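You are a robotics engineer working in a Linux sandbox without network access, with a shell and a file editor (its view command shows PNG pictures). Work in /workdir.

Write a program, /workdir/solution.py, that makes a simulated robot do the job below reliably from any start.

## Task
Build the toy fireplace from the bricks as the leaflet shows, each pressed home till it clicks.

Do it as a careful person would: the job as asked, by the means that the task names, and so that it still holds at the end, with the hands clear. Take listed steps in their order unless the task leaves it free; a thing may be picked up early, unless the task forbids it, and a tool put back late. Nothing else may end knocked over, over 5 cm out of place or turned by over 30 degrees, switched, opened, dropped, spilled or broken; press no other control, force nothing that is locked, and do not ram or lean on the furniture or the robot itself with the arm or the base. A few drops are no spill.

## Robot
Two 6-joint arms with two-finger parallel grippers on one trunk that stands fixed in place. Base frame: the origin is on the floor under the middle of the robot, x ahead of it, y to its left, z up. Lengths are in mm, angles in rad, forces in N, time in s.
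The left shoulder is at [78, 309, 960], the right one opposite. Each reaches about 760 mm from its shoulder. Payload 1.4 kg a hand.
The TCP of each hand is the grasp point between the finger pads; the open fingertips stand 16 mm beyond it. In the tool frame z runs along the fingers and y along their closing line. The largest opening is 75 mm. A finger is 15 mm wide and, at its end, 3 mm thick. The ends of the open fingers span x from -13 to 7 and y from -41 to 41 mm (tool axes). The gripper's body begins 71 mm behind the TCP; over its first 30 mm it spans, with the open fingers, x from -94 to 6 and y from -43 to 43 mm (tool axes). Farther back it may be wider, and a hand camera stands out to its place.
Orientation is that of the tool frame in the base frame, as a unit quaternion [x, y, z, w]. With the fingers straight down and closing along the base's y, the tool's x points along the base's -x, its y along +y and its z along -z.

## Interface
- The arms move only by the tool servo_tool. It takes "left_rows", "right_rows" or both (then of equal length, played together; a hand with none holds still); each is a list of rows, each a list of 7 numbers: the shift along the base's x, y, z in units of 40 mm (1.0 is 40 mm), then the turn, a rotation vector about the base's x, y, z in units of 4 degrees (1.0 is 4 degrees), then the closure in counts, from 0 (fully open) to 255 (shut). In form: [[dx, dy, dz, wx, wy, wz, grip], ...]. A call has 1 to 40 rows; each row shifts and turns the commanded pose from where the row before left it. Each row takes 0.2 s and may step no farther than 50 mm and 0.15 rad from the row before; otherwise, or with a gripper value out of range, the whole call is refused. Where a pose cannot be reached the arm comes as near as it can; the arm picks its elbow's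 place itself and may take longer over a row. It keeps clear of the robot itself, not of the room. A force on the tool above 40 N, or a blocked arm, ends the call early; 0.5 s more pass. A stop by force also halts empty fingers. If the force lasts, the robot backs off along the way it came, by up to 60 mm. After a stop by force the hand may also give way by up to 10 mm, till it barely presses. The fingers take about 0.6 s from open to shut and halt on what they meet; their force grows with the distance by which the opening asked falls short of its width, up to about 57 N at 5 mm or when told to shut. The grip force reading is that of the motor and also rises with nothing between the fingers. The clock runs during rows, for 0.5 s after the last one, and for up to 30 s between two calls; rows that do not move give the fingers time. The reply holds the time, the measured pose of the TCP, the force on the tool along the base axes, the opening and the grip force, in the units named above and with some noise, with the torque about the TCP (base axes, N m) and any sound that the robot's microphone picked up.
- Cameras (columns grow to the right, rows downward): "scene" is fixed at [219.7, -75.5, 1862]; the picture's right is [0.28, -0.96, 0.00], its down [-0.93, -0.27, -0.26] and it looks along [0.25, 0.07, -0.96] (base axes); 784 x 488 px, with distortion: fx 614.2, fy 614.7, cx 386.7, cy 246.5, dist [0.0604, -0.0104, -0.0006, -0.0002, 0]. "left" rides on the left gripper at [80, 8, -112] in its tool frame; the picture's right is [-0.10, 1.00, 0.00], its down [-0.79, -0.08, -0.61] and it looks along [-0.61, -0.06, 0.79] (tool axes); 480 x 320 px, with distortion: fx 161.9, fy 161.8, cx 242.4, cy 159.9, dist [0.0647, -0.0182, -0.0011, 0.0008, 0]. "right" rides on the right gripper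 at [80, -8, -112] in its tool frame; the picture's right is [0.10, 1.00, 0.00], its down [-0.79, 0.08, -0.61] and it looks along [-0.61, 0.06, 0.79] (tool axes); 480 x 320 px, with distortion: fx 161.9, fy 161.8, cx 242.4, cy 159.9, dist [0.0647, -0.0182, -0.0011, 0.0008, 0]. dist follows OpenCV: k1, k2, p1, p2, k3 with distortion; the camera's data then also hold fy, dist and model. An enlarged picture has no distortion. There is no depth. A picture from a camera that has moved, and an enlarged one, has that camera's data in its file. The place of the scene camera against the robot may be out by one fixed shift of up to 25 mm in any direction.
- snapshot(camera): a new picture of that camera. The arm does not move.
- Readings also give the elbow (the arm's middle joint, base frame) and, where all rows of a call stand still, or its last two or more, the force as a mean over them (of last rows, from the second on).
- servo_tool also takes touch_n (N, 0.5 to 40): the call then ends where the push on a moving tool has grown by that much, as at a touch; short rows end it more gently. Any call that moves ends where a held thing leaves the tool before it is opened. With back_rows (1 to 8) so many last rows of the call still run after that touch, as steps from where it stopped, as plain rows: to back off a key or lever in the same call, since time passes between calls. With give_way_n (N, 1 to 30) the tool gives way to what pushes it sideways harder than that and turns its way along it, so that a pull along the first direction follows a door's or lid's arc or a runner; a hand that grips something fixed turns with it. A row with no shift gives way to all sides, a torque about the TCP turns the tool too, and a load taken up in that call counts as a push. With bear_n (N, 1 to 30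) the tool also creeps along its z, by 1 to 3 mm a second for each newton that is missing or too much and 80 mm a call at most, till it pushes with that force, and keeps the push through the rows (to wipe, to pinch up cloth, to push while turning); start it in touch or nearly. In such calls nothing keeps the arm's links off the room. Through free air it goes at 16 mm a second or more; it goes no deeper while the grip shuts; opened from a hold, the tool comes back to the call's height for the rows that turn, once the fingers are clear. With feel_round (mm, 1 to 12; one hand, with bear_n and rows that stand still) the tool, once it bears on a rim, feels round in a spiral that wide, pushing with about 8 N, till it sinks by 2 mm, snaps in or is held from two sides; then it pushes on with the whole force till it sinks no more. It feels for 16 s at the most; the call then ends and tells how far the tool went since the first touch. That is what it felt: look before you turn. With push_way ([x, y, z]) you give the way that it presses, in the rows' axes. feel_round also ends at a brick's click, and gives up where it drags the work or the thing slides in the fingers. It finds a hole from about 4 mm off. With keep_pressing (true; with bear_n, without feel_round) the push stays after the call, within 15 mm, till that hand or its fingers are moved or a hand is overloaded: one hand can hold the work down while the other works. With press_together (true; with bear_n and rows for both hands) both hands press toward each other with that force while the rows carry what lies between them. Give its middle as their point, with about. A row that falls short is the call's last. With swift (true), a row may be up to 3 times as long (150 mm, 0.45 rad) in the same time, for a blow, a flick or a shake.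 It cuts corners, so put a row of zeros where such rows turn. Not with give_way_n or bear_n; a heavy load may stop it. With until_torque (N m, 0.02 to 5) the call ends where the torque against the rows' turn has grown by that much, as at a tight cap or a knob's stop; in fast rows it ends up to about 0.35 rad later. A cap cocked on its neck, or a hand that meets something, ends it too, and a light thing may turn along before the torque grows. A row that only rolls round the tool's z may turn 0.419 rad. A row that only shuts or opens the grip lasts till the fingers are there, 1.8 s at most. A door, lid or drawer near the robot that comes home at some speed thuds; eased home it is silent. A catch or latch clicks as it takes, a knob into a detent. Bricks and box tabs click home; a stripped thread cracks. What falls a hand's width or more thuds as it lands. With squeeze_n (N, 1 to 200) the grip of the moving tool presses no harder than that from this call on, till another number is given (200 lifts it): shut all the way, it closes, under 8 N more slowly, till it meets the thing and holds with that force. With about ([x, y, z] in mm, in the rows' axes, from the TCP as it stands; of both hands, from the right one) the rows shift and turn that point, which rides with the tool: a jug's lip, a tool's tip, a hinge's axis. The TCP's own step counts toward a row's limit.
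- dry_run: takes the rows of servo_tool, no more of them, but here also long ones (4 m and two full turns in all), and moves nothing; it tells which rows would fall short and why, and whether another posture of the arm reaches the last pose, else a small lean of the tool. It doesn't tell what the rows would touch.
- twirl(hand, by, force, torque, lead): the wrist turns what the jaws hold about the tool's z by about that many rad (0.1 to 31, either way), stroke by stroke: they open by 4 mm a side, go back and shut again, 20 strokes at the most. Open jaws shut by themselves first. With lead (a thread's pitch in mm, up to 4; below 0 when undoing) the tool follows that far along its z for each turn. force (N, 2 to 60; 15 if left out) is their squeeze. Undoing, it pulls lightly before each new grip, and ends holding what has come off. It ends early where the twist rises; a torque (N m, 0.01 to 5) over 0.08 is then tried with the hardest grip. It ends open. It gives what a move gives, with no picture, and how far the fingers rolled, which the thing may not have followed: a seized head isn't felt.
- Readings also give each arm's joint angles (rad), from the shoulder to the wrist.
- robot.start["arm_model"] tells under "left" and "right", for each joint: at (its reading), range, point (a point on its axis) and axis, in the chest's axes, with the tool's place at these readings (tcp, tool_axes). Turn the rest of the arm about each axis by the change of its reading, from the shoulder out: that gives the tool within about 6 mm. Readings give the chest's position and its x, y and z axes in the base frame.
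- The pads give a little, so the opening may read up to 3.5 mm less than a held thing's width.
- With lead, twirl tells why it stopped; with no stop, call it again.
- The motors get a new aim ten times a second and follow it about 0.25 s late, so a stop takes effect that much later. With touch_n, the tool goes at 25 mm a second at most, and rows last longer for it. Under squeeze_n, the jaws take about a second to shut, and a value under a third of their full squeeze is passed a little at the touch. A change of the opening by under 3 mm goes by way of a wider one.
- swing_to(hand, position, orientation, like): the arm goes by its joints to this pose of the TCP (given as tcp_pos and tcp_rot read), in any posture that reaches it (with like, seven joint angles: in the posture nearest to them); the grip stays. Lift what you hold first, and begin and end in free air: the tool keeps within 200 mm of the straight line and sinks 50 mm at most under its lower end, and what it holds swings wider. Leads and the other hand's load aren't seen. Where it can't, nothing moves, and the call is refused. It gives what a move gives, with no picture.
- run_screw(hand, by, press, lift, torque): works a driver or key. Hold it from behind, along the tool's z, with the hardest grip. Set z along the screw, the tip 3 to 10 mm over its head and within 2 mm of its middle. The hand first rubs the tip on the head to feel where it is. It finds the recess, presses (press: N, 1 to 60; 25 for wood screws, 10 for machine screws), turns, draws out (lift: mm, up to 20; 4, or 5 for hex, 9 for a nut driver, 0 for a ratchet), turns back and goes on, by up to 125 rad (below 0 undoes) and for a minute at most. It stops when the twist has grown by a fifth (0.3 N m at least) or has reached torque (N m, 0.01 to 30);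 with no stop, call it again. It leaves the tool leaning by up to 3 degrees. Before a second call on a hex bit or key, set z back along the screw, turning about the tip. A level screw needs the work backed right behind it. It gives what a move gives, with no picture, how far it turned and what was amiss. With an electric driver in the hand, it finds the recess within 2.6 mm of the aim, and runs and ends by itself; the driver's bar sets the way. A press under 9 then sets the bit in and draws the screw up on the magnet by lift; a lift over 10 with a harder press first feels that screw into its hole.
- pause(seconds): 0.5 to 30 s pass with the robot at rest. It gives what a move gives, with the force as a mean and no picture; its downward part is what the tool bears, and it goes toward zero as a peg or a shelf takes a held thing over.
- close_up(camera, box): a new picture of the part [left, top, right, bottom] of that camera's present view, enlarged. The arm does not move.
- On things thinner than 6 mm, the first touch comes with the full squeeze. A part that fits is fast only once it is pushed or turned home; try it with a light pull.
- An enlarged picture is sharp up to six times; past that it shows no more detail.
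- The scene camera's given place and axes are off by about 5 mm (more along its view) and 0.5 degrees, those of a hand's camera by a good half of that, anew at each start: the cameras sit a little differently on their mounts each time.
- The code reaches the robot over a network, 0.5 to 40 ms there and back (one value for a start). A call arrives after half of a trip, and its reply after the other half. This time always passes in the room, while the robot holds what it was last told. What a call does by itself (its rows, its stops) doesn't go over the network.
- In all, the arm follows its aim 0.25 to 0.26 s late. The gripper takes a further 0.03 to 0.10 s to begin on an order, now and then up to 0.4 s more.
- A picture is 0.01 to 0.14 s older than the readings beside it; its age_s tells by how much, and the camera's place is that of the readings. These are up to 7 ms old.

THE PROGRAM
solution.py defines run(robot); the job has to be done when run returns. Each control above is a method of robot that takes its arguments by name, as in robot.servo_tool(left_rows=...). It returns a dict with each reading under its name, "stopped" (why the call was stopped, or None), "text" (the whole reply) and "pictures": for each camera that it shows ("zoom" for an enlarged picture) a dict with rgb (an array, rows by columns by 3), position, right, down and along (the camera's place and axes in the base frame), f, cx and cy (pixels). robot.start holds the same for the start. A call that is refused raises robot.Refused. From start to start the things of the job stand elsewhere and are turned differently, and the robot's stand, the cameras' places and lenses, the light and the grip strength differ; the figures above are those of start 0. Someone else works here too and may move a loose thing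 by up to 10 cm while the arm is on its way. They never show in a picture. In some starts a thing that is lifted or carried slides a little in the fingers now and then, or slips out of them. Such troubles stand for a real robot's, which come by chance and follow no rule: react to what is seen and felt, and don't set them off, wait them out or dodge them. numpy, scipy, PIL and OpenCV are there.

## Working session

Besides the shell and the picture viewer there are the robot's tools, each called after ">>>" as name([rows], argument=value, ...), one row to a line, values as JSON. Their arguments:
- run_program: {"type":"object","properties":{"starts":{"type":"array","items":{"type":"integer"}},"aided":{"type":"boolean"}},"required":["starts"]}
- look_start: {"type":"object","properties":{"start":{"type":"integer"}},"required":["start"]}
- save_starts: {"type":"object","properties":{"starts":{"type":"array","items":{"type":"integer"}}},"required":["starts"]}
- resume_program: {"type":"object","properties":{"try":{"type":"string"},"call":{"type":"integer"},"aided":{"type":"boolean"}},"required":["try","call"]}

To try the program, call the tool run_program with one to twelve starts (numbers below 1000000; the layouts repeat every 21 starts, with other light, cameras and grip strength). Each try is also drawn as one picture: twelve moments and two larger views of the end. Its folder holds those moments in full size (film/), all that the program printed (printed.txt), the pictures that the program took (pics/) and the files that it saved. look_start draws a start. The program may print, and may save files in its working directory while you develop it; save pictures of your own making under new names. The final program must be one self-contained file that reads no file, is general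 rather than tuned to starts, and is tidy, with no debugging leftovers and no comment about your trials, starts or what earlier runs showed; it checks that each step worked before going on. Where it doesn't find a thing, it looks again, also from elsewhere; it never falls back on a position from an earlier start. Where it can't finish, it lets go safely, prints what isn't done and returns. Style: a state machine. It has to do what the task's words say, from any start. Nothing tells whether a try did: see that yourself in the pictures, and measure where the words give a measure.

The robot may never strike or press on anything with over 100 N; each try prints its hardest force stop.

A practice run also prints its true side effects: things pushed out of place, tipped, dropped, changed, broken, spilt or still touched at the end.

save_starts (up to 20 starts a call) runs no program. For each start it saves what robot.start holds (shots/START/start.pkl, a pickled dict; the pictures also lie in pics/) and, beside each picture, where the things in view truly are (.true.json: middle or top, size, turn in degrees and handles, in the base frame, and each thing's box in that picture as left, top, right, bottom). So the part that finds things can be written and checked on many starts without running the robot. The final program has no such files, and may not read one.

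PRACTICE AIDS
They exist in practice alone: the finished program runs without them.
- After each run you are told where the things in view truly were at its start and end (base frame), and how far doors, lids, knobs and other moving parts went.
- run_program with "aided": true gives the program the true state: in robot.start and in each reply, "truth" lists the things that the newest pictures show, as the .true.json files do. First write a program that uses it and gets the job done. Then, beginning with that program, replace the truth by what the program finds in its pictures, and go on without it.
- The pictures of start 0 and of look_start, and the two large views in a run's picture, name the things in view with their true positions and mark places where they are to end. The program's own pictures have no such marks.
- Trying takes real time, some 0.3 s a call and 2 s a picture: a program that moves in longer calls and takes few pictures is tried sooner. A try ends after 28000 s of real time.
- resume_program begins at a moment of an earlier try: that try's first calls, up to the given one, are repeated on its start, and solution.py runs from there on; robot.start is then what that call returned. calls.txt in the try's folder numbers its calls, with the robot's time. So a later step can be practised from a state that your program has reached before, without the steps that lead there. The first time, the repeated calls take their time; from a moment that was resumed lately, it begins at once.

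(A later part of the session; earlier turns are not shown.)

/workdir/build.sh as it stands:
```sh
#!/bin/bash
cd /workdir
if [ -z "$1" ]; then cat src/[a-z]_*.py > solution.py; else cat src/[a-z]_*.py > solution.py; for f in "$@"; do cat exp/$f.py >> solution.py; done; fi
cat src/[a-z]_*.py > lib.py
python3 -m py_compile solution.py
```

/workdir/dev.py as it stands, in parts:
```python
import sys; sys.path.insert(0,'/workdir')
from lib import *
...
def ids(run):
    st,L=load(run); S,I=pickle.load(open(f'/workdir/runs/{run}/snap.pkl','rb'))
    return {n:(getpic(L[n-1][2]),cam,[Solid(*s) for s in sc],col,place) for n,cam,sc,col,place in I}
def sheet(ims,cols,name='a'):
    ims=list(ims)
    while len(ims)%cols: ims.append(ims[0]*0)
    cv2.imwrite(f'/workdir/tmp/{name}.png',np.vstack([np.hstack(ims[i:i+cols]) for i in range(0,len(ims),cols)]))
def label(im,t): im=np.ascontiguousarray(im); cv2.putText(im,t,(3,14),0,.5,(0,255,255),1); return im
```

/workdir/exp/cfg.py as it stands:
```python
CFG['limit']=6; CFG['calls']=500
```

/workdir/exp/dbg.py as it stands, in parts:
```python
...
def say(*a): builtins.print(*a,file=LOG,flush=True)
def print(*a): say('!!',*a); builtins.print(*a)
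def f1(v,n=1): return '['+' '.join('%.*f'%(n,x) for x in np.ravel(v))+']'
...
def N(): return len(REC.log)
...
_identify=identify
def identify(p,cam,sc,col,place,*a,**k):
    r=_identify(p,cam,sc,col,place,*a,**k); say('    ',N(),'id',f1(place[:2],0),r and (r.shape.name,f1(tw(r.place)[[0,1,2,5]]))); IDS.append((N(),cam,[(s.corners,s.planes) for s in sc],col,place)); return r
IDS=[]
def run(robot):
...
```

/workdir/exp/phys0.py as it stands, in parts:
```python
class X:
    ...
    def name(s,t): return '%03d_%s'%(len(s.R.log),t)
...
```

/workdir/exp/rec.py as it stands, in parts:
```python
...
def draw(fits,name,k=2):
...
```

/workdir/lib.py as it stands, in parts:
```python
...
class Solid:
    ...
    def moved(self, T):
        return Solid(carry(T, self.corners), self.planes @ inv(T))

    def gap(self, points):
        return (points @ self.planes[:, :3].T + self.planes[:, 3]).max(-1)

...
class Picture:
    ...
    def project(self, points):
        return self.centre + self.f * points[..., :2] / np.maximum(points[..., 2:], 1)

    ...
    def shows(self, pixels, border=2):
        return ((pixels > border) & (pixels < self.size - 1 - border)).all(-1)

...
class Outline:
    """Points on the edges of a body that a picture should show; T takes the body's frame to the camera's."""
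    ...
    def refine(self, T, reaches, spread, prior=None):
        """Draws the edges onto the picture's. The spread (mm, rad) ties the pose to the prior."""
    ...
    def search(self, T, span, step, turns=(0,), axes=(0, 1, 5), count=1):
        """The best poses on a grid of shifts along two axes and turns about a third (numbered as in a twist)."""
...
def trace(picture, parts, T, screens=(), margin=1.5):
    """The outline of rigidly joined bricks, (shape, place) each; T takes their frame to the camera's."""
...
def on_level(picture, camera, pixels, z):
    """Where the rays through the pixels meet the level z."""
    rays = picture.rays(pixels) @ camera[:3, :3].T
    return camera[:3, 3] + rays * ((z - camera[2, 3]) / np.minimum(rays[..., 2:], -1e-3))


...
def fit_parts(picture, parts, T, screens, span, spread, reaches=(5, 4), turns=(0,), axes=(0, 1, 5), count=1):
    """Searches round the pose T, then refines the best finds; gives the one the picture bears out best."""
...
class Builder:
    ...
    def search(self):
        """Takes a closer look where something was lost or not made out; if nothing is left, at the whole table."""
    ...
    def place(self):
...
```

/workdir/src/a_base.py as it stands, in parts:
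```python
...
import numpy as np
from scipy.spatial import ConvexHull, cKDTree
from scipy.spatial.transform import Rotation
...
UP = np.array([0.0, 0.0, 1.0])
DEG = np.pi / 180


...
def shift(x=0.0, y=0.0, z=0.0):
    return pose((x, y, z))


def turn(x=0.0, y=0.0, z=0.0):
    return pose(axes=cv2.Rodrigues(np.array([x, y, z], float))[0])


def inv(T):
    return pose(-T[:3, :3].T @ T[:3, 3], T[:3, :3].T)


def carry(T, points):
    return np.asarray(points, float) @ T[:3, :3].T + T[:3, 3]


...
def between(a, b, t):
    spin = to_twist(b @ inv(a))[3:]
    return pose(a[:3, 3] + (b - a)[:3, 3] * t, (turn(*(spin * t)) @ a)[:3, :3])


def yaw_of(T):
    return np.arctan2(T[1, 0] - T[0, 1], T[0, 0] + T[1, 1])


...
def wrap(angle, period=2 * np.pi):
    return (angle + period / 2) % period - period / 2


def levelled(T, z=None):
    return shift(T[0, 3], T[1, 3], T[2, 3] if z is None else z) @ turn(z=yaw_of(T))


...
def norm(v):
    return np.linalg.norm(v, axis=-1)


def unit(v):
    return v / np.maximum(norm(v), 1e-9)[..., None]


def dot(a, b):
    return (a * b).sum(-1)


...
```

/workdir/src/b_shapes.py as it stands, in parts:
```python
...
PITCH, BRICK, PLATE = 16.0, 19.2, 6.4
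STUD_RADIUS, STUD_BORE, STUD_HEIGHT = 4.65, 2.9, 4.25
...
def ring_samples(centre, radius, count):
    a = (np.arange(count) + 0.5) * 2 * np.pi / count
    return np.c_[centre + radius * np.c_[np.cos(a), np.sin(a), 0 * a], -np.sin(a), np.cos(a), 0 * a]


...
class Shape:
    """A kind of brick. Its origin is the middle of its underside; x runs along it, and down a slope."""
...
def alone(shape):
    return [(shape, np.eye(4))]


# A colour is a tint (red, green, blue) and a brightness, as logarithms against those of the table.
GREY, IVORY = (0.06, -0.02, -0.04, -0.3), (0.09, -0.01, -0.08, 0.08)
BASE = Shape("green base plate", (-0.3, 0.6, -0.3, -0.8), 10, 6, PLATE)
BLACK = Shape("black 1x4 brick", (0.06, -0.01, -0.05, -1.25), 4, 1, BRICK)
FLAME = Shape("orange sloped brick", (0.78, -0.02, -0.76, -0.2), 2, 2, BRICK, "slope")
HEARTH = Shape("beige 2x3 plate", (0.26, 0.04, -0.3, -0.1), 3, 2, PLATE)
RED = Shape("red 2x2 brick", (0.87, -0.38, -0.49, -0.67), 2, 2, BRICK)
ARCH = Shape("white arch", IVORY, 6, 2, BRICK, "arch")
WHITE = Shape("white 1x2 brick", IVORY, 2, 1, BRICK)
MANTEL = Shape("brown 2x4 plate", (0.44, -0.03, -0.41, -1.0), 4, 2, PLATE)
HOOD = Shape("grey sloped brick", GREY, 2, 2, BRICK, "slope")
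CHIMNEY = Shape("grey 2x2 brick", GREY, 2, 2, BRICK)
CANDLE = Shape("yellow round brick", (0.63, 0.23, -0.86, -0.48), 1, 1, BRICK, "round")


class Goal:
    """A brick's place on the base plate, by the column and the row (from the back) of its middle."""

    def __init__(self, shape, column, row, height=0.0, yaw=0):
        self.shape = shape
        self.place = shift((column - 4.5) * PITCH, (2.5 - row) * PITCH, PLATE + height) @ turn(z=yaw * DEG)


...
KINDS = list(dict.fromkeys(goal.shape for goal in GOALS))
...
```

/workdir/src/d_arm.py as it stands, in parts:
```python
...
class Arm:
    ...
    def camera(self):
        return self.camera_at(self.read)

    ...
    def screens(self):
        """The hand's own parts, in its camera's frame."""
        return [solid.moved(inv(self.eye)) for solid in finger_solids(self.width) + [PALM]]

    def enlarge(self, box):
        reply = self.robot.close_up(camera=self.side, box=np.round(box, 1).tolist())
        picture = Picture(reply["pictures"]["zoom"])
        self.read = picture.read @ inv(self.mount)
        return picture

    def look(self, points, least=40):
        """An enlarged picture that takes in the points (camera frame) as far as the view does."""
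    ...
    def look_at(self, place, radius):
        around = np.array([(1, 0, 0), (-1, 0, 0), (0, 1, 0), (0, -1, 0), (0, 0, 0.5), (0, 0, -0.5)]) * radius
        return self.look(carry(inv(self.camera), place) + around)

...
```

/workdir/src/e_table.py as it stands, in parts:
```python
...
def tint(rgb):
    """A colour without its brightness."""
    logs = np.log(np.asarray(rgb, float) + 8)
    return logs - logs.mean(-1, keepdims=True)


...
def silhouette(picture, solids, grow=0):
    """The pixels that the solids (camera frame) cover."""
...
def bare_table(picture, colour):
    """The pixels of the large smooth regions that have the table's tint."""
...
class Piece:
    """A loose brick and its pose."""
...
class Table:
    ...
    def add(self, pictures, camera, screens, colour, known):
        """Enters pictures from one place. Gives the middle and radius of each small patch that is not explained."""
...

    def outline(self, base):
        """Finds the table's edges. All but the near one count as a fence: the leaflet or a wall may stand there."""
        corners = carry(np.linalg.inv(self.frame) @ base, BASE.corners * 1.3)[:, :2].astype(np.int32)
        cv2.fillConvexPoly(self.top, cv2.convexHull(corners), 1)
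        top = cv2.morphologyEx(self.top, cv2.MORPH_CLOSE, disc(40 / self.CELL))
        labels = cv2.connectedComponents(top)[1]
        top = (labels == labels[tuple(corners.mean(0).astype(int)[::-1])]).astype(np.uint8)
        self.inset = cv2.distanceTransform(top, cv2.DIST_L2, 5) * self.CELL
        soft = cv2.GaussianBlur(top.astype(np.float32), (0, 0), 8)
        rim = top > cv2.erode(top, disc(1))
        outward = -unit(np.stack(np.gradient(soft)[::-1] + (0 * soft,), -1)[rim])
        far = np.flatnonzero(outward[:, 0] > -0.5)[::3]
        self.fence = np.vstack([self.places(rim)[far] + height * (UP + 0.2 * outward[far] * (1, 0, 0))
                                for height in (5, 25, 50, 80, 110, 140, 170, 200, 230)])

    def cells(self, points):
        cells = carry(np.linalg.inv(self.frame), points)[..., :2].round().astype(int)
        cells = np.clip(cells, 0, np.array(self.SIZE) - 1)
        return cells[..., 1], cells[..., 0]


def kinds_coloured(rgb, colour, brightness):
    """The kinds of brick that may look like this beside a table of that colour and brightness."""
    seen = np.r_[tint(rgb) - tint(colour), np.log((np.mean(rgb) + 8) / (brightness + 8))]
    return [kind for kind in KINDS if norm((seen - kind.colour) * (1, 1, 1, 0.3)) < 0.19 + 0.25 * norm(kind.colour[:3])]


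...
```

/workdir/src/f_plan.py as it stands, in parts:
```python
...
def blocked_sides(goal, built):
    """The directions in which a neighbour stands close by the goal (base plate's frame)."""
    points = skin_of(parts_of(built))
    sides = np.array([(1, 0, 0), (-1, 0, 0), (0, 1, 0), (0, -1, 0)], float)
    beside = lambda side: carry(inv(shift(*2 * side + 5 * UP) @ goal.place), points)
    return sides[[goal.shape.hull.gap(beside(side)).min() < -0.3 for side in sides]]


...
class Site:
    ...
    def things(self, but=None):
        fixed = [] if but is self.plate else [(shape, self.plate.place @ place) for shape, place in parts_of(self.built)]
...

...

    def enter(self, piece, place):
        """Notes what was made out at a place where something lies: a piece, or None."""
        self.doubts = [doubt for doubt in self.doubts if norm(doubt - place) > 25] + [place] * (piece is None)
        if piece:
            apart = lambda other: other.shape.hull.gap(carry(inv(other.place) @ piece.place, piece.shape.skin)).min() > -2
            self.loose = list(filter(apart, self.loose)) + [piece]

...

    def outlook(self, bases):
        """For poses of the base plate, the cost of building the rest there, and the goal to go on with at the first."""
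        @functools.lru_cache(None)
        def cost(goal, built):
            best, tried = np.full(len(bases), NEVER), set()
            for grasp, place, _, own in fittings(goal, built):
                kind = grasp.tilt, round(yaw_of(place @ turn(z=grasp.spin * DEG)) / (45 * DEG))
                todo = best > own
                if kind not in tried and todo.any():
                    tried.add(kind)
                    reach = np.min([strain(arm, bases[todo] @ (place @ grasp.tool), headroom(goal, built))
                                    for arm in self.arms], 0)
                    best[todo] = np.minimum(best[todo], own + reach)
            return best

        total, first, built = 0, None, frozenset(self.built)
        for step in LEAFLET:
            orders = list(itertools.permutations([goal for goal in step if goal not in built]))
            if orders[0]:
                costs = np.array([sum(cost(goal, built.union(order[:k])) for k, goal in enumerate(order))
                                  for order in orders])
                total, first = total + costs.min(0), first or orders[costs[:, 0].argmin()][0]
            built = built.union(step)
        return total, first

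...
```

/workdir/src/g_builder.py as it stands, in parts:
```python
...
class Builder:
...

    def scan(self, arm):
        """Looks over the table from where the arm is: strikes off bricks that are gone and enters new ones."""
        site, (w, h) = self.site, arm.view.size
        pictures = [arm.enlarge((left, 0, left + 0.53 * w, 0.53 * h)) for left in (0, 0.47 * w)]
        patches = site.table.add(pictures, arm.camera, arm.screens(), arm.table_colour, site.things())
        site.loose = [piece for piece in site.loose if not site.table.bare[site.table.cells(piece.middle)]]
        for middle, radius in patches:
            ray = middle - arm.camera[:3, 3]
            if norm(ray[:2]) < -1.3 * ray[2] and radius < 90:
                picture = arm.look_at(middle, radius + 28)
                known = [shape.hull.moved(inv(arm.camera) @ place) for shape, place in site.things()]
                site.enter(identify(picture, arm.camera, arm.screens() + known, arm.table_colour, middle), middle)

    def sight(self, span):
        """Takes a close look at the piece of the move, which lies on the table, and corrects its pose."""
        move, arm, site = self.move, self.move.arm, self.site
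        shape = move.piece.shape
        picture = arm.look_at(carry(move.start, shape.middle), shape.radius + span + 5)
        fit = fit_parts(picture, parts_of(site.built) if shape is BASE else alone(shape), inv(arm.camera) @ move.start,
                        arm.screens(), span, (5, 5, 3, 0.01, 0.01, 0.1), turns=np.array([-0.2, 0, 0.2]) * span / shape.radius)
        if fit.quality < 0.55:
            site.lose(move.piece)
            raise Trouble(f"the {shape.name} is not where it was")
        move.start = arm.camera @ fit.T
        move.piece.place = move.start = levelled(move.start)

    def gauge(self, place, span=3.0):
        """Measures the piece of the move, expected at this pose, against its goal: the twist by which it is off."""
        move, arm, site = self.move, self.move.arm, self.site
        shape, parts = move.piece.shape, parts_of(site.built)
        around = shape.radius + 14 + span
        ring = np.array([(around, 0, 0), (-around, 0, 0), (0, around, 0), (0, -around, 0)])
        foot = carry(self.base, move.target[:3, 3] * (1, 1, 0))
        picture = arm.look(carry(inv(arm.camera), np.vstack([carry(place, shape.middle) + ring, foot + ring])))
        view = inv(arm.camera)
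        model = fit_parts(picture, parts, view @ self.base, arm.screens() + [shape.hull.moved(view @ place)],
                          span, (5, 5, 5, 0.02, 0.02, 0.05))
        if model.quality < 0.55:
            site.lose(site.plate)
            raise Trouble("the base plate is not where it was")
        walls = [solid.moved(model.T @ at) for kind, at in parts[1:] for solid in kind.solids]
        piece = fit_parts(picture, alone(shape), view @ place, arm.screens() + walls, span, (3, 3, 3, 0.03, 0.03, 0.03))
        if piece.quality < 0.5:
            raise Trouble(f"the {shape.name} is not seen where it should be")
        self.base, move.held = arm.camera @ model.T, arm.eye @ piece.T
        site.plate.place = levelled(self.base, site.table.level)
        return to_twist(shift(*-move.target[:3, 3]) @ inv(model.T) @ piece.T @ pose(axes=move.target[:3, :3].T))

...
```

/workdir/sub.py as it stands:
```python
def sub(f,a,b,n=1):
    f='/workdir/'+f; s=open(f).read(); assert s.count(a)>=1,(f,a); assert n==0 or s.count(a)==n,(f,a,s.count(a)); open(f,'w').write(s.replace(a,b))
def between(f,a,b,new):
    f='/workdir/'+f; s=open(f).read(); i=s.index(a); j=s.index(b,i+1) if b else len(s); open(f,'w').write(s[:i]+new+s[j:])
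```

```bash
cd /workdir && export OMP_NUM_THREADS=1 OPENBLAS_NUM_THREADS=1 && python3 - <<'EOF'
import sys; sys.path.insert(0,'/workdir')
from sub import *
between('src/e_table.py','def kinds_coloured',None,'''def find_studs(picture, T, span, screens):
    """The tops of the upright studs round the pose T (camera frame), in groups that lie on one grid."""
    outline = Outline(picture, np.vstack([ring_samples(0 * UP, r, 16) for r in (STUD_BORE, STUD_RADIUS)]))
    finds = outline.search(T, span, max(norm(T[:3, 3]) / picture.f, span / 110), count=60)
    finds = [outline.refine(find, (2, 2), (2, 2, 1e-3, 1e-4, 1e-4, 1e-4)) for find in finds]
    hidden, studs = silhouette(picture, screens), []
    for support, stud in sorted(((outline.support(find).mean(), find[:3, 3]) for find in finds), key=lambda s: -s[0]):
        pixel = picture.project(stud)
        if (support > 0.62 and picture.shows(pixel) and not hidden[int(pixel[1]), int(pixel[0])]
                and all(norm(stud - other) > 10 for other in studs)):
            studs.append(stud)
    studs = np.reshape(studs, (-1, 3))
    count, labels = connected_components(np.abs(norm(studs[:, None] - studs) - PITCH) < 1.6)
    return [studs[labels == k] for k in range(count)]


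def poses_on(shape, studs):
    """The upright poses of a shape that account for most of the studs (their tops), and for most of its own."""
    nearest = studs[np.abs(norm(studs - studs[0]) - PITCH).argmin()] - studs[0]
    own, found = shape.studs + UP * STUD_HEIGHT, []
    for yaw, first in itertools.product(np.arange(0, shape.period - 0.1, np.pi / 2), own):
        T = shift(*studs[0]) @ turn(z=np.arctan2(nearest[1], nearest[0]) + yaw) @ shift(*-first)
        mine, seen = np.nonzero(norm(carry(T, own)[:, None] - studs) < 5)
        if len(mine) >= max(0.6 * len(own), 0.65 * len(studs)):
            a, b = own[mine] - own[mine].mean(0), studs[seen] - studs[seen].mean(0)
            spin = turn(z=np.arctan2(np.cross(a, b)[:, 2].sum(), dot(a, b).sum()))
            found.append((len(mine), shift(*studs[seen].mean(0)) @ spin @ shift(*-own[mine].mean(0))))
    return [T for count, T in found if count == max(count for count, _ in found)]


def identify(picture, camera, screens, colour, place, span):
    """The bricks that stand upright on the table within the span of the place."""
    bare = bare_table(picture, colour) > 0
    table = np.median(picture.rgb[bare], 0) if bare.any() else colour
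    view, found = inv(camera), []
    for studs in find_studs(picture, view @ shift(*place + UP * 17), span, screens):
        rims = studs[:, None] + ring_samples(0 * UP, (STUD_BORE + STUD_RADIUS) / 2, 12)[:, :3] @ view[:3, :3].T
        columns, rows = np.clip(picture.project(rims.reshape(-1, 3)).round(), 0, picture.size - 1).astype(int).T
        rgb, options = np.median(picture.rgb[rows, columns], 0), []
        seen = np.r_[tint(rgb) - tint(table), np.log((rgb.mean() + 8) / (table.mean() + 8))]
        for shape in KINDS:
            unlike = norm((seen - shape.colour) * (1, 1, 1, 0.4)) / (0.15 + 0.2 * norm(shape.colour))
            tops = on_level(picture, camera, picture.project(studs), place[2] + shape.height + STUD_HEIGHT)
            for T in poses_on(shape, tops) if unlike < 1 else ():
                fit = fit_parts(picture, alone(shape), view @ T, screens, 0, (4, 4, 4, 0.01, 0.01, 0.1), (4, 4))
                if fit.quality > 0.65:
                    options.append(((fit.support - 0.5).sum() * (1 - 0.4 * unlike), shape, fit))
        if options:
            _, shape, fit = max(options, key=lambda option: option[0])
            surround = carry(fit.T, shape.hull.corners + 7 * unit(shape.hull.corners * (1, 1, 0)))
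            if picture.shows(picture.project(surround)).all() and len(fit.outline) > 0.9 * len(trace(picture, alone(shape), fit.T)):
                found.append(Piece(shape, levelled(camera @ fit.T)))
    return found
''')
sub('src/a_base.py','from scipy.spatial import','from scipy.sparse.csgraph import connected_components\nfrom scipy.spatial import')
between('src/b_shapes.py','# A colour is','\n\nclass Goal','''# A colour is a tint (red, green, blue) and a brightness, as logarithms against those of the table.
GREY, IVORY = (0.07, -0.02, -0.05, -0.05), (0.1, -0.02, -0.08, 0.36)
BASE = Shape("green base plate", (-0.3, 0.6, -0.3, -0.8), 10, 6, PLATE)
BLACK = Shape("black 1x4 brick", (0.1, -0.01, -0.09, -1.1), 4, 1, BRICK)
FLAME = Shape("orange sloped brick", (0.85, 0.07, -0.92, -0.15), 2, 2, BRICK, "slope")
HEARTH = Shape("beige 2x3 plate", (0.26, 0.04, -0.3, 0.09), 3, 2, PLATE)
RED = Shape("red 2x2 brick", (0.92, -0.38, -0.54, -0.48), 2, 2, BRICK)
ARCH = Shape("white arch", IVORY, 6, 2, BRICK, "arch")
WHITE = Shape("white 1x2 brick", IVORY, 2, 1, BRICK)
MANTEL = Shape("brown 2x4 plate", (0.43, -0.03, -0.4, -0.78), 4, 2, PLATE)
HOOD = Shape("grey sloped brick", GREY, 2, 2, BRICK, "slope")
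CHIMNEY = Shape("grey 2x2 brick", GREY, 2, 2, BRICK)
CANDLE = Shape("yellow round brick", (0.76, 0.37, -1.13, -0.17), 1, 1, BRICK, "round")
''')
EOF
./build.sh; cat > tmp/t.py <<'EOF'
import sys; sys.path.insert(0,'/workdir')
from dev import *
for s in map(int,sys.argv[1:]):
    I=ids(f'013_start{s}'); t=time.time(); C=[]; none=[]
    for n in I:
        r=identify(*I[n],55)
        if not r: none.append('%d:%d,%d'%(n,*I[n][4][:2]))
        for p in r:
            for c in C:
                if norm(c[0]-p.middle)<25: break
            else: c=[p.middle,[]]; C.append(c)
            c[1].append((p.shape.name[:9],round(wrap(yaw_of(p.place),p.shape.period)/DEG/10)*10))
    print(s,len(C),'%.2f s each'%((time.time()-t)/len(I)),' '.join(none))
    print('; '.join('%d,%d %s'%(*c[0][:2],' '.join('%s@%d x%d'%(*k,c[1].count(k)) for k in set(c[1]))) for c in C))
EOF
time (python3 tmp/t.py 3 6 & python3 tmp/t.py 8; wait)
```

```text
8 15 0.26 s each 44:480,-154 45:493,31 46:501,129 47:531,146 48:521,266 53:489,36 54:529,148 55:700,198 69:236,-296 72:462,13 77:491,20 93:240,-295 94:472,17 103:698,196 113:702,196 117:354,459 121:235,-296 122:533,151 138:356,-402 139:237,-286 143:344,-401 144:235,-289 155:700,194 159:529,145 163:529,148 164:700,198 168:354,459 172:235,-296 188:356,-402 189:240,-295 198:348,455 202:701,196 212:530,148 216:354,459 220:235,-296 237:239,-296 249:529,146
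554,343 red 2x2 b@-20 x1; 288,23 grey 2x2 @20 x1; 402,135 brown 2x4@-70 x1; 238,157 brown 2x4@-50 x1; 338,254 red 2x2 b@30 x1; 265,293 yellow ro@0 x1; 372,367 yellow ro@0 x1; 352,437 black 1x4@20 x1; 223,-116 red 2x2 b@20 x1; 285,-111 orange sl@-80 x1; 496,-391 white 1x2@80 x1; 354,-402 grey slop@0 x9; 386,-336 black 1x4@30 x1; 231,-297 grey slop@-80 x4; 347,-255 white arc@-30 x1
3 16 0.26 s each 44:724,-34 47:503,169 67:533,-394 68:552,-320 72:516,-546 73:775,-456 128:517,-405 133:536,-411 134:532,-375 151:723,-33 172:536,-412 173:533,-375 190:723,-33
656,-141 grey 2x2 @10 x1; 605,-39 brown 2x4@70 x1; 688,87 black 1x4@10 x1; 560,110 beige 2x3@-30 x1; 569,213 red 2x2 b@10 x1; 559,297 red 2x2 b@-20 x1; 463,241 brown 2x4@-80 x1; 395,-238 black 1x4@-70 x1; 389,-161 white 1x2@70 x2; 403,-92 white 1x2@-10 x1; 437,-1 yellow ro@0 x1; 528,-392 grey slop@90 x15; 365,-549 orange sl@50 x1; 419,-432 red 2x2 b@-40 x1; 410,-370 grey slop@-100 x7; 445,-314 yellow ro@0 x1
6 18 0.21 s each 69:527,-350 74:512,-350 75:803,-341 76:566,-79 103:805,-341 104:627,-302 105:565,-80 129:281,-277 146:568,-77 153:806,-340 154:627,-301 155:566,-79 169:508,-326 183:623,-299 198:806,-342 199:627,-301 200:567,-78 214:710,110
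580,-151 brown 2x4@80 x1; 550,-63 white 1x2@-30 x2; 539,56 yellow ro@0 x1; 550,127 red 2x2 b@-10 x1; 441,107 red 2x2 b@20 x1; 357,133 brown 2x4@-20 x1; 396,330 red 2x2 b@20 x1; 364,-334 white arc@70 x1; 292,-296 red 2x2 b@30 x2; 309,-241 orange sl@100 x3; 347,-160 grey 2x2 @0 x1; 327,-45 beige 2x3@0 x1; 416,-22 black 1x4@-90 x1; 461,11 yellow ro@0 x2; 577,-307 white 1x2@0 x1; 383,-625 grey slop@-150 x10; 414,-488 grey slop@-10 x12; 478,-481 beige 2x3@60 x1
real	0m26.381s
user	0m41.581s
sys	0m2.166s
```

```bash
cd /workdir && export OMP_NUM_THREADS=1 OPENBLAS_NUM_THREADS=1 && cat > tmp/t2.py <<'EOF'
import sys; sys.path.insert(0,'/workdir')
from dev import *
F=[]; old=lib.fit_parts
def fp(*a,**k):
    f=old(*a,**k); F.append((a[1][0][0].name,f)); return f
lib.fit_parts=fp; ims=[]
for s,ns in ((8,(44,45,46,48)),(3,(47,68,72)),(6,(69,74))):
  I=ids(f'013_start{s}')
  for n in ns:
    del F[:]; r=identify(*I[n],55); p,cam,sc,col,pl=I[n]
    G=find_studs(p,inv(cam)@shift(*pl+UP*17),55,sc)
    print(s,n,[len(g) for g in G],[(k,round(f.quality,2)) for k,f in F])
    im=draw([F[0][1]],None,1) if F else p.rgb[:,:,::-1].copy()
    for g in G:
        for u in p.project(g): cv2.circle(im,tuple(u.round().astype(int)),3,(0,255,0),-1)
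    ims.append(label(im,f'{s} {n}'))
sheet(ims,3)
EOF
python3 tmp/t2.py
```

```text
8 44 [6] [('beige 2x3 plate', np.float64(0.93))]
8 45 [3] []
8 46 [1, 1] []
8 48 [4] [('red 2x2 brick', np.float64(0.93))]
3 47 [3] [('red 2x2 brick', np.float64(0.91))]
3 68 [10] [('white arch', np.float64(0.8)), ('white arch', np.float64(0.59))]
3 72 [4] [('beige 2x3 plate', np.float64(0.92))]
6 69 [1, 2] []
6 74 [4] [('black 1x4 brick', np.float64(0.8))]
```

View /workdir/tmp/a.png

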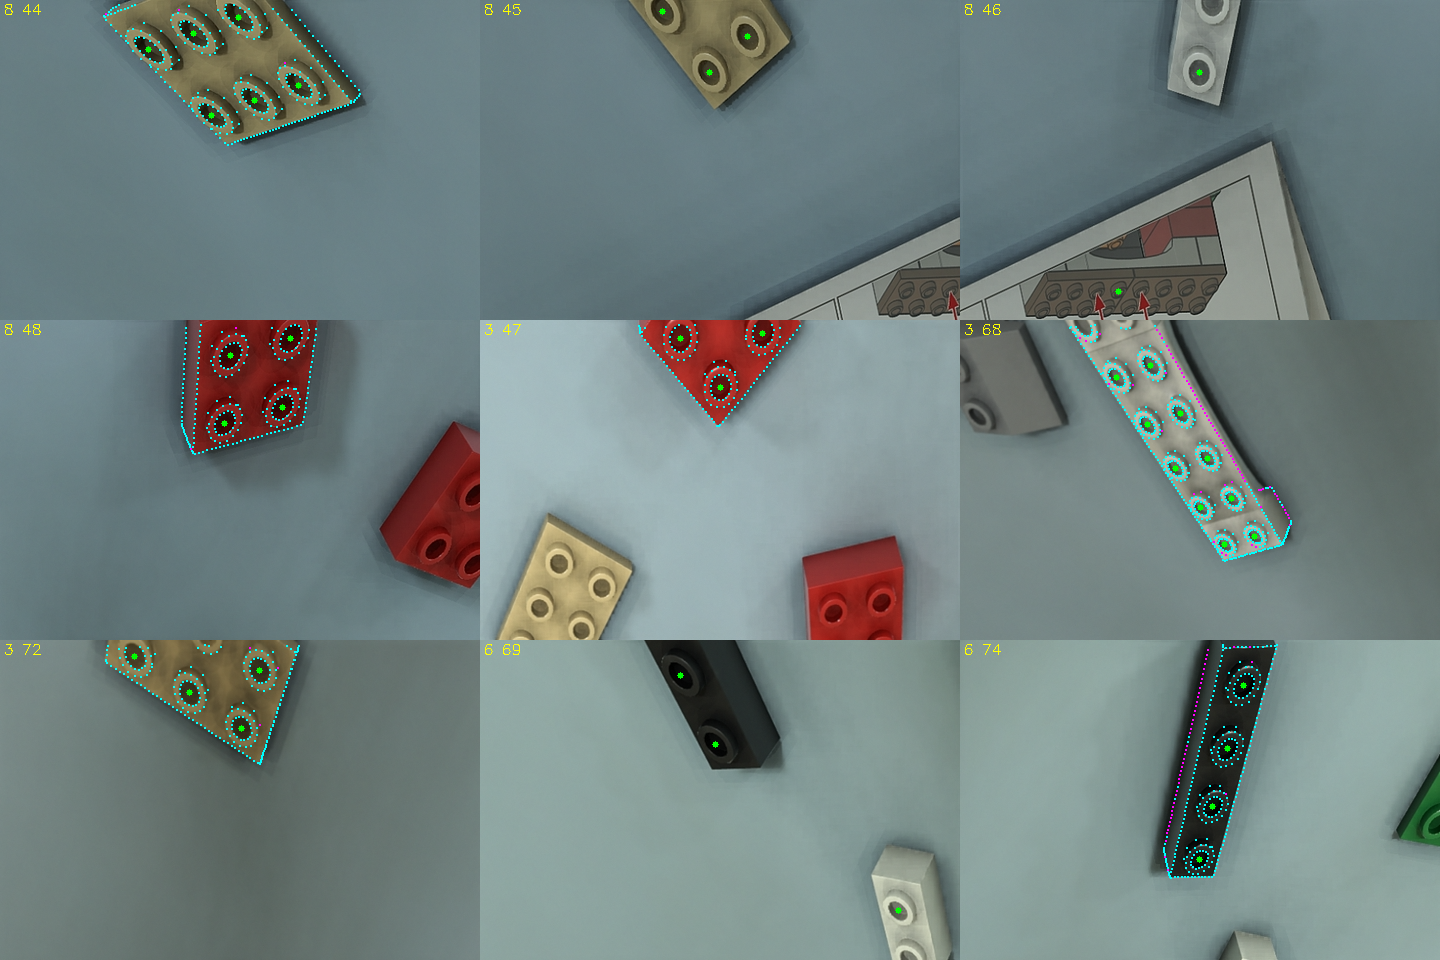

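```bash
cd /workdir && python3 - <<'EOF'
import sys; sys.path.insert(0,'/workdir')
from sub import *
between('src/g_builder.py','    def scan(self, arm):','    def sight(','''    def scan(self, arm):
        """Looks over the table from where the arm is: strikes off bricks that are gone and enters new ones."""
        site, camera, (w, h) = self.site, arm.camera, arm.view.size
        pictures = [arm.enlarge((left, 0, left + 0.53 * w, 0.53 * h)) for left in (0, 0.47 * w)]
        patches = site.table.add(pictures, camera, arm.screens(), arm.table_colour, site.things())
        site.loose = [piece for piece in site.loose if not site.table.lacks(piece, camera)]
        for middle, radius in patches:
            ray = middle - camera[:3, 3]
            in_view = arm.view.shows(arm.view.project(carry(inv(camera), middle + radius * COMPASS)), 14).all()
            if in_view and norm(ray[:2]) < -1.3 * ray[2] and radius < 90:
                picture = arm.look_at(middle, radius + 32)
                known = [shape.hull.moved(inv(camera) @ place) for shape, place in site.things()]
                for piece in identify(picture, camera, arm.screens() + known, arm.table_colour, middle, radius + 25):
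                    site.enter(piece)
            site.doubt(middle)

''')
between('src/f_plan.py','    def enter(','    def outlook(','''    def enter(self, piece):
        skin = carry(piece.place, piece.shape.skin)
        self.loose = [other for other in self.loose if other.shape.hull.gap(carry(inv(other.place), skin)).min() > -2]
        self.loose.append(piece)
        self.doubts = [doubt for doubt in self.doubts if norm(doubt - piece.middle) > 30]

    def doubt(self, place):
        """Notes a place for a closer look, unless a known brick accounts for it."""
        if all(norm(place - other) > 30 for other in self.doubts + [piece.middle for piece in self.loose]):
            self.doubts.append(place)

    def lose(self, piece):
        if piece in self.loose:
            self.loose.remove(piece)
        self.doubts.append(np.r_[piece.middle[:2], self.table.level])

''')
sub('src/e_table.py','''    def outline(self, base):''','''    def lacks(self, piece, camera):
        """Whether the last pictures showed bare table where they should have shown the piece."""
        rays = carry(piece.place, piece.shape.skin) - camera[:3, 3]
        return self.bare[self.cells(camera[:3, 3] + rays * (self.level - camera[2, 3]) / rays[:, 2:])].mean() > 0.8

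    def outline(self, base):''')
sub('src/a_base.py','DEG = np.pi / 180\n','COMPASS = np.array([(1.0, 0, 0), (-1, 0, 0), (0, 1, 0), (0, -1, 0)])\nDEG = np.pi / 180\n')
sub('src/d_arm.py','''        around = np.array([(1, 0, 0), (-1, 0, 0), (0, 1, 0), (0, -1, 0), (0, 0, 0.5), (0, 0, -0.5)]) * radius
        return self.look(carry(inv(self.camera), place) + around)''','''        return self.look(carry(inv(self.camera), place) + radius * np.vstack([COMPASS, UP / 2, -UP / 2]))''')
sub('src/f_plan.py','''    sides = np.array([(1, 0, 0), (-1, 0, 0), (0, 1, 0), (0, -1, 0)], float)
''','')
sub('src/f_plan.py','return sides[[goal.shape.hull.gap(beside(side)).min() < -0.3 for side in sides]]','return COMPASS[[goal.shape.hull.gap(beside(side)).min() < -0.3 for side in COMPASS]]')
sub('src/g_builder.py','''        around = shape.radius + 14 + span
        ring = np.array([(around, 0, 0), (-around, 0, 0), (0, around, 0), (0, -around, 0)])
''','''        ring = COMPASS * (shape.radius + 14 + span)
''')
between('exp/dbg.py','def identify(p,cam','IDS=[]','''def identify(p,cam,sc,col,place,*a,**k):
    r=_identify(p,cam,sc,col,place,*a,**k); say('    ',N(),'id',f1(place[:2],0),*[(x.shape.name,f1(tw(x.place)[[0,1,2,5]])) for x in r]); IDS.append((N(),cam,[(s.corners,s.planes) for s in sc],col,place)); return r
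''')
EOF
./build.sh rec dbg cfg
```

```text
(no output)
```

>>> run_program(starts=[8,6,3], aided=true)

```text
start 8: the program ran to its end; ended at 571 s after 508 calls; force stops 0; side effects: none; picture: runs/014_start8/film.png
truly, at the start (base frame, mm): green base plate middle [391.0, -15.0, 745.0], turned -90.0 degrees; black one-by-four brick middle [363.0, 436.0, 752.0], turned 23.0 degrees; black one-by-four brick middle [397.0, -333.0, 752.0], turned 27.0 degrees; orange two-by-two sloped brick middle [295.0, -110.0, 752.0], turned -78.0 degrees; beige two-by-three building plate middle [485.0, 27.0, 745.0], turned 25.0 degrees; beige two-by-three building plate middle [486.0, -153.0, 745.0], turned -83.0 degrees; red two-by-two brick middle [348.0, 254.0, 752.0], turned 29.0 degrees; red two-by-two brick middle [519.0, 261.0, 752.0], turned 8.0 degrees; red two-by-two brick middle [565.0, 341.0, 752.0], turned 68.0 degrees; red two-by-two brick middle [234.0, -114.0, 752.0], turned 107.0 degrees; white two-by-six arch brick middle [360.0, -251.0, 752.0], turned 152.0 degrees; white one-by-two brick middle [507.0, -387.0, 752.0], turned -102.0 degrees; white one-by-two brick middle [499.0, 130.0, 752.0], turned 159.0 degrees; brown two-by-four building plate middle [412.0, 136.0, 745.0], turned -68.0 degrees; brown two-by-four building plate middle [249.0, 159.0, 745.0], turned -48.0 degrees; grey two-by-two sloped brick middle [244.0, -294.0, 752.0], turned -84.0 degrees
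truly, at the end (base frame, mm): green base plate middle [373.0, -10.0, 745.0], turned -91.0 degrees; black one-by-four brick middle [333.0, -9.0, 777.0], turned -91.0 degrees; black one-by-four brick middle [333.0, -9.0, 758.0], turned 89.0 degrees; orange two-by-two sloped brick middle [357.0, -10.0, 758.0], turned -1.0 degrees; beige two-by-three building plate middle [390.0, -34.0, 762.0], turned 89.0 degrees; beige two-by-three building plate middle [389.0, -34.0, 752.0], turned -91.0 degrees; red two-by-two brick middle [348.0, 254.0, 752.0], turned 29.0 degrees; red two-by-two brick middle [519.0, 261.0, 752.0], turned 8.0 degrees; red two-by-two brick middle [565.0, 341.0, 752.0], turned 68.0 degrees; red two-by-two brick middle [234.0, -114.0, 752.0], turned 107.0 degrees; white two-by-six arch brick middle [360.0, -251.0, 752.0], turned 152.0 degrees; white one-by-two brick middle [507.0, -387.0, 752.0], turned -102.0 degrees; white one-by-two brick middle [499.0, 130.0, 752.0], turned 159.0 degrees; brown two-by-four building plate middle [412.0, 136.0, 745.0], turned -68.0 degrees; brown two-by-four building plate middle [249.0, 159.0, 745.0], turned -48.0 degrees; grey two-by-two sloped brick middle [244.0, -294.0, 752.0], turned -84.0 degrees
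PLACE: the base plate is not where it was
PLACE: the base plate is not where it was
PLACE: the base plate is not where it was
PRESS: the base plate is not where it was
CHECK: the beige 2x3 plate is not seen where it should be
PICK: the beige 2x3 plate is not where it was
built 3 calls 508 real 862

start 6: the program ran to its end; ended at 370 s after 345 calls; force stops 1, the hardest at 48 N; side effects: none; picture: runs/014_start6/film.png
truly, at the start (base frame, mm): green base plate middle [483.0, -186.0, 745.0], turned -92.0 degrees; black one-by-four brick middle [426.0, -22.0, 752.0], turned 95.0 degrees; black one-by-four brick middle [512.0, -345.0, 752.0], turned 8.0 degrees; orange two-by-two sloped brick middle [323.0, -244.0, 752.0], turned 98.0 degrees; beige two-by-three building plate middle [338.0, -46.0, 745.0], turned 178.0 degrees; beige two-by-three building plate middle [491.0, -473.0, 745.0], turned -122.0 degrees; red two-by-two brick middle [405.0, 330.0, 752.0], turned -64.0 degrees; red two-by-two brick middle [454.0, 108.0, 752.0], turned 18.0 degrees; red two-by-two brick middle [555.0, 126.0, 752.0], turned 76.0 degrees; red two-by-two brick middle [308.0, -299.0, 752.0], turned -144.0 degrees; white two-by-six arch brick middle [380.0, -336.0, 752.0], turned 70.0 degrees; white one-by-two brick middle [585.0, -302.0, 752.0], turned -4.0 degrees; white one-by-two brick middle [558.0, -64.0, 752.0], turned 147.0 degrees; brown two-by-four building plate middle [590.0, -151.0, 745.0], turned 83.0 degrees; brown two-by-four building plate middle [369.0, 133.0, 745.0], turned -23.0 degrees; grey two-by-two sloped brick middle [427.0, -481.0, 752.0], turned -12.0 degrees
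truly, at the end (base frame, mm): green base plate middle [319.0, -229.0, 755.0], turned 8.0 degrees; black one-by-four brick middle [325.0, -271.0, 759.0], turned -172.0 degrees; black one-by-four brick middle [326.0, -275.0, 778.0], turned -172.0 degrees; orange two-by-two sloped brick middle [321.0, -247.0, 766.0], turned 99.0 degrees; beige two-by-three building plate middle [338.0, -46.0, 745.0], turned 178.0 degrees; beige two-by-three building plate middle [491.0, -473.0, 745.0], turned -122.0 degrees; red two-by-two brick middle [405.0, 330.0, 752.0], turned -64.0 degrees; red two-by-two brick middle [454.0, 108.0, 752.0], turned 18.0 degrees; red two-by-two brick middle [555.0, 126.0, 752.0], turned 76.0 degrees; red two-by-two brick middle [308.0, -302.0, 752.0], turned -147.0 degrees; white two-by-six arch brick middle [380.0, -336.0, 752.0], turned 70.0 degrees; white one-by-two brick middle [585.0, -302.0, 752.0], turned -4.0 degrees; white one-by-two brick middle [558.0, -64.0, 752.0], turned 147.0 degrees; brown two-by-four building plate middle [590.0, -151.0, 745.0], turned 83.0 degrees; brown two-by-four building plate middle [369.0, 133.0, 745.0], turned -23.0 degrees; grey two-by-two sloped brick middle [427.0, -481.0, 752.0], turned -12.0 degrees
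PLACE: the base plate is not where it was
SET_DOWN: stopped in row 8 (right hand): the force on the tool passed its limit at 48 N (the readings are from after the stop); the commanded pose is now the measured one
SEARCH: not found: orange sloped brick
Not done: orange sloped brick, beige 2x3 plate, beige 2x3 plate, red 2x2 brick, red 2x2 brick, red 2x2 brick, red 2x2 brick, white arch, white 1x2 brick, white 1x2 brick, brown 2x4 plate, brown 2x4 plate, grey sloped brick, grey sloped brick, grey 2x2 brick, yellow round brick, yellow round brick
built 2 calls 345 real 496

start 3: the program ran to its end; ended at 423 s after 437 calls; force stops 0; side effects: none; picture: runs/014_start3/film.png
truly, at the start (base frame, mm): green base plate middle [506.0, -114.0, 745.0], turned 97.0 degrees; black one-by-four brick middle [689.0, 91.0, 752.0], turned 13.0 degrees; black one-by-four brick middle [404.0, -231.0, 752.0], turned -67.0 degrees; orange two-by-two sloped brick middle [374.0, -543.0, 752.0], turned 51.0 degrees; beige two-by-three building plate middle [562.0, 113.0, 745.0], turned 146.0 degrees; beige two-by-three building plate middle [504.0, -548.0, 745.0], turned 65.0 degrees; red two-by-two brick middle [485.0, 170.0, 752.0], turned -47.0 degrees; red two-by-two brick middle [569.0, 216.0, 752.0], turned -173.0 degrees; red two-by-two brick middle [557.0, 299.0, 752.0], turned -21.0 degrees; red two-by-two brick middle [425.0, -426.0, 752.0], turned -35.0 degrees; white two-by-six arch brick middle [540.0, -313.0, 752.0], turned -160.0 degrees; white one-by-two brick middle [397.0, -155.0, 752.0], turned -112.0 degrees; white one-by-two brick middle [408.0, -85.0, 752.0], turned 168.0 degrees; brown two-by-four building plate middle [466.0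, 247.0, 745.0], turned -80.0 degrees; brown two-by-four building plate middle [608.0, -36.0, 745.0], turned -105.0 degrees; grey two-by-two sloped brick middle [417.0, -364.0, 752.0], turned -104.0 degrees
truly, at the end (base frame, mm): green base plate middle [505.0, -115.0, 745.0], turned 97.0 degrees; black one-by-four brick middle [689.0, 91.0, 752.0], turned 13.0 degrees; black one-by-four brick middle [466.0, -119.0, 758.0], turned -84.0 degrees; orange two-by-two sloped brick middle [374.0, -543.0, 752.0], turned 51.0 degrees; beige two-by-three building plate middle [562.0, 113.0, 745.0], turned 146.0 degrees; beige two-by-three building plate middle [504.0, -548.0, 745.0], turned 65.0 degrees; red two-by-two brick middle [485.0, 170.0, 752.0], turned -47.0 degrees; red two-by-two brick middle [569.0, 216.0, 752.0], turned -173.0 degrees; red two-by-two brick middle [557.0, 299.0, 752.0], turned -21.0 degrees; red two-by-two brick middle [425.0, -426.0, 752.0], turned -35.0 degrees; white two-by-six arch brick middle [540.0, -313.0, 752.0], turned -160.0 degrees; white one-by-two brick middle [397.0, -155.0, 752.0], turned -112.0 degrees; white one-by-two brick middle [408.0, -85.0, 752.0], turned 168.0 degrees; brown two-by-four building plate middle [466.0, 247.0, 745.0], turned -80.0 degrees; brown two-by-four building plate middle [608.0, -36.0, 745.0], turned -105.0 degrees; grey two-by-two sloped brick middle [417.0, -364.0, 752.0], turned -104.0 degrees
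CHECK: the base plate is not where it was
PLACE: the base plate is not where it was
PLACE: the base plate is not where it was
PLACE: the base plate is not where it was
PLACE: the base plate is not where it was
PLACE: the base plate is not where it was
PLACE: the base plate is not where it was
PLACE: the base plate is not where it was
PLACE: the base plate is not where it was
PLACE: the base plate is not where it was
PLACE: the base plate is not where it was
PLACE: the base plate is not where it was
PLACE: the base plate is not where it was
PLACE: the base plate is not where it was
PLACE: the base plate is not where it was
Not done: black 1x4 brick, black 1x4 brick, orange sloped brick, beige 2x3 plate, beige 2x3 plate, red 2x2 brick, red 2x2 brick, red 2x2 brick, red 2x2 brick, white arch, white 1x2 brick, white 1x2 brick, brown 2x4 plate, brown 2x4 plate, grey sloped brick, grey sloped brick, grey 2x2 brick, yellow round brick, yellow round brick
built 0 calls 437 real 626
```

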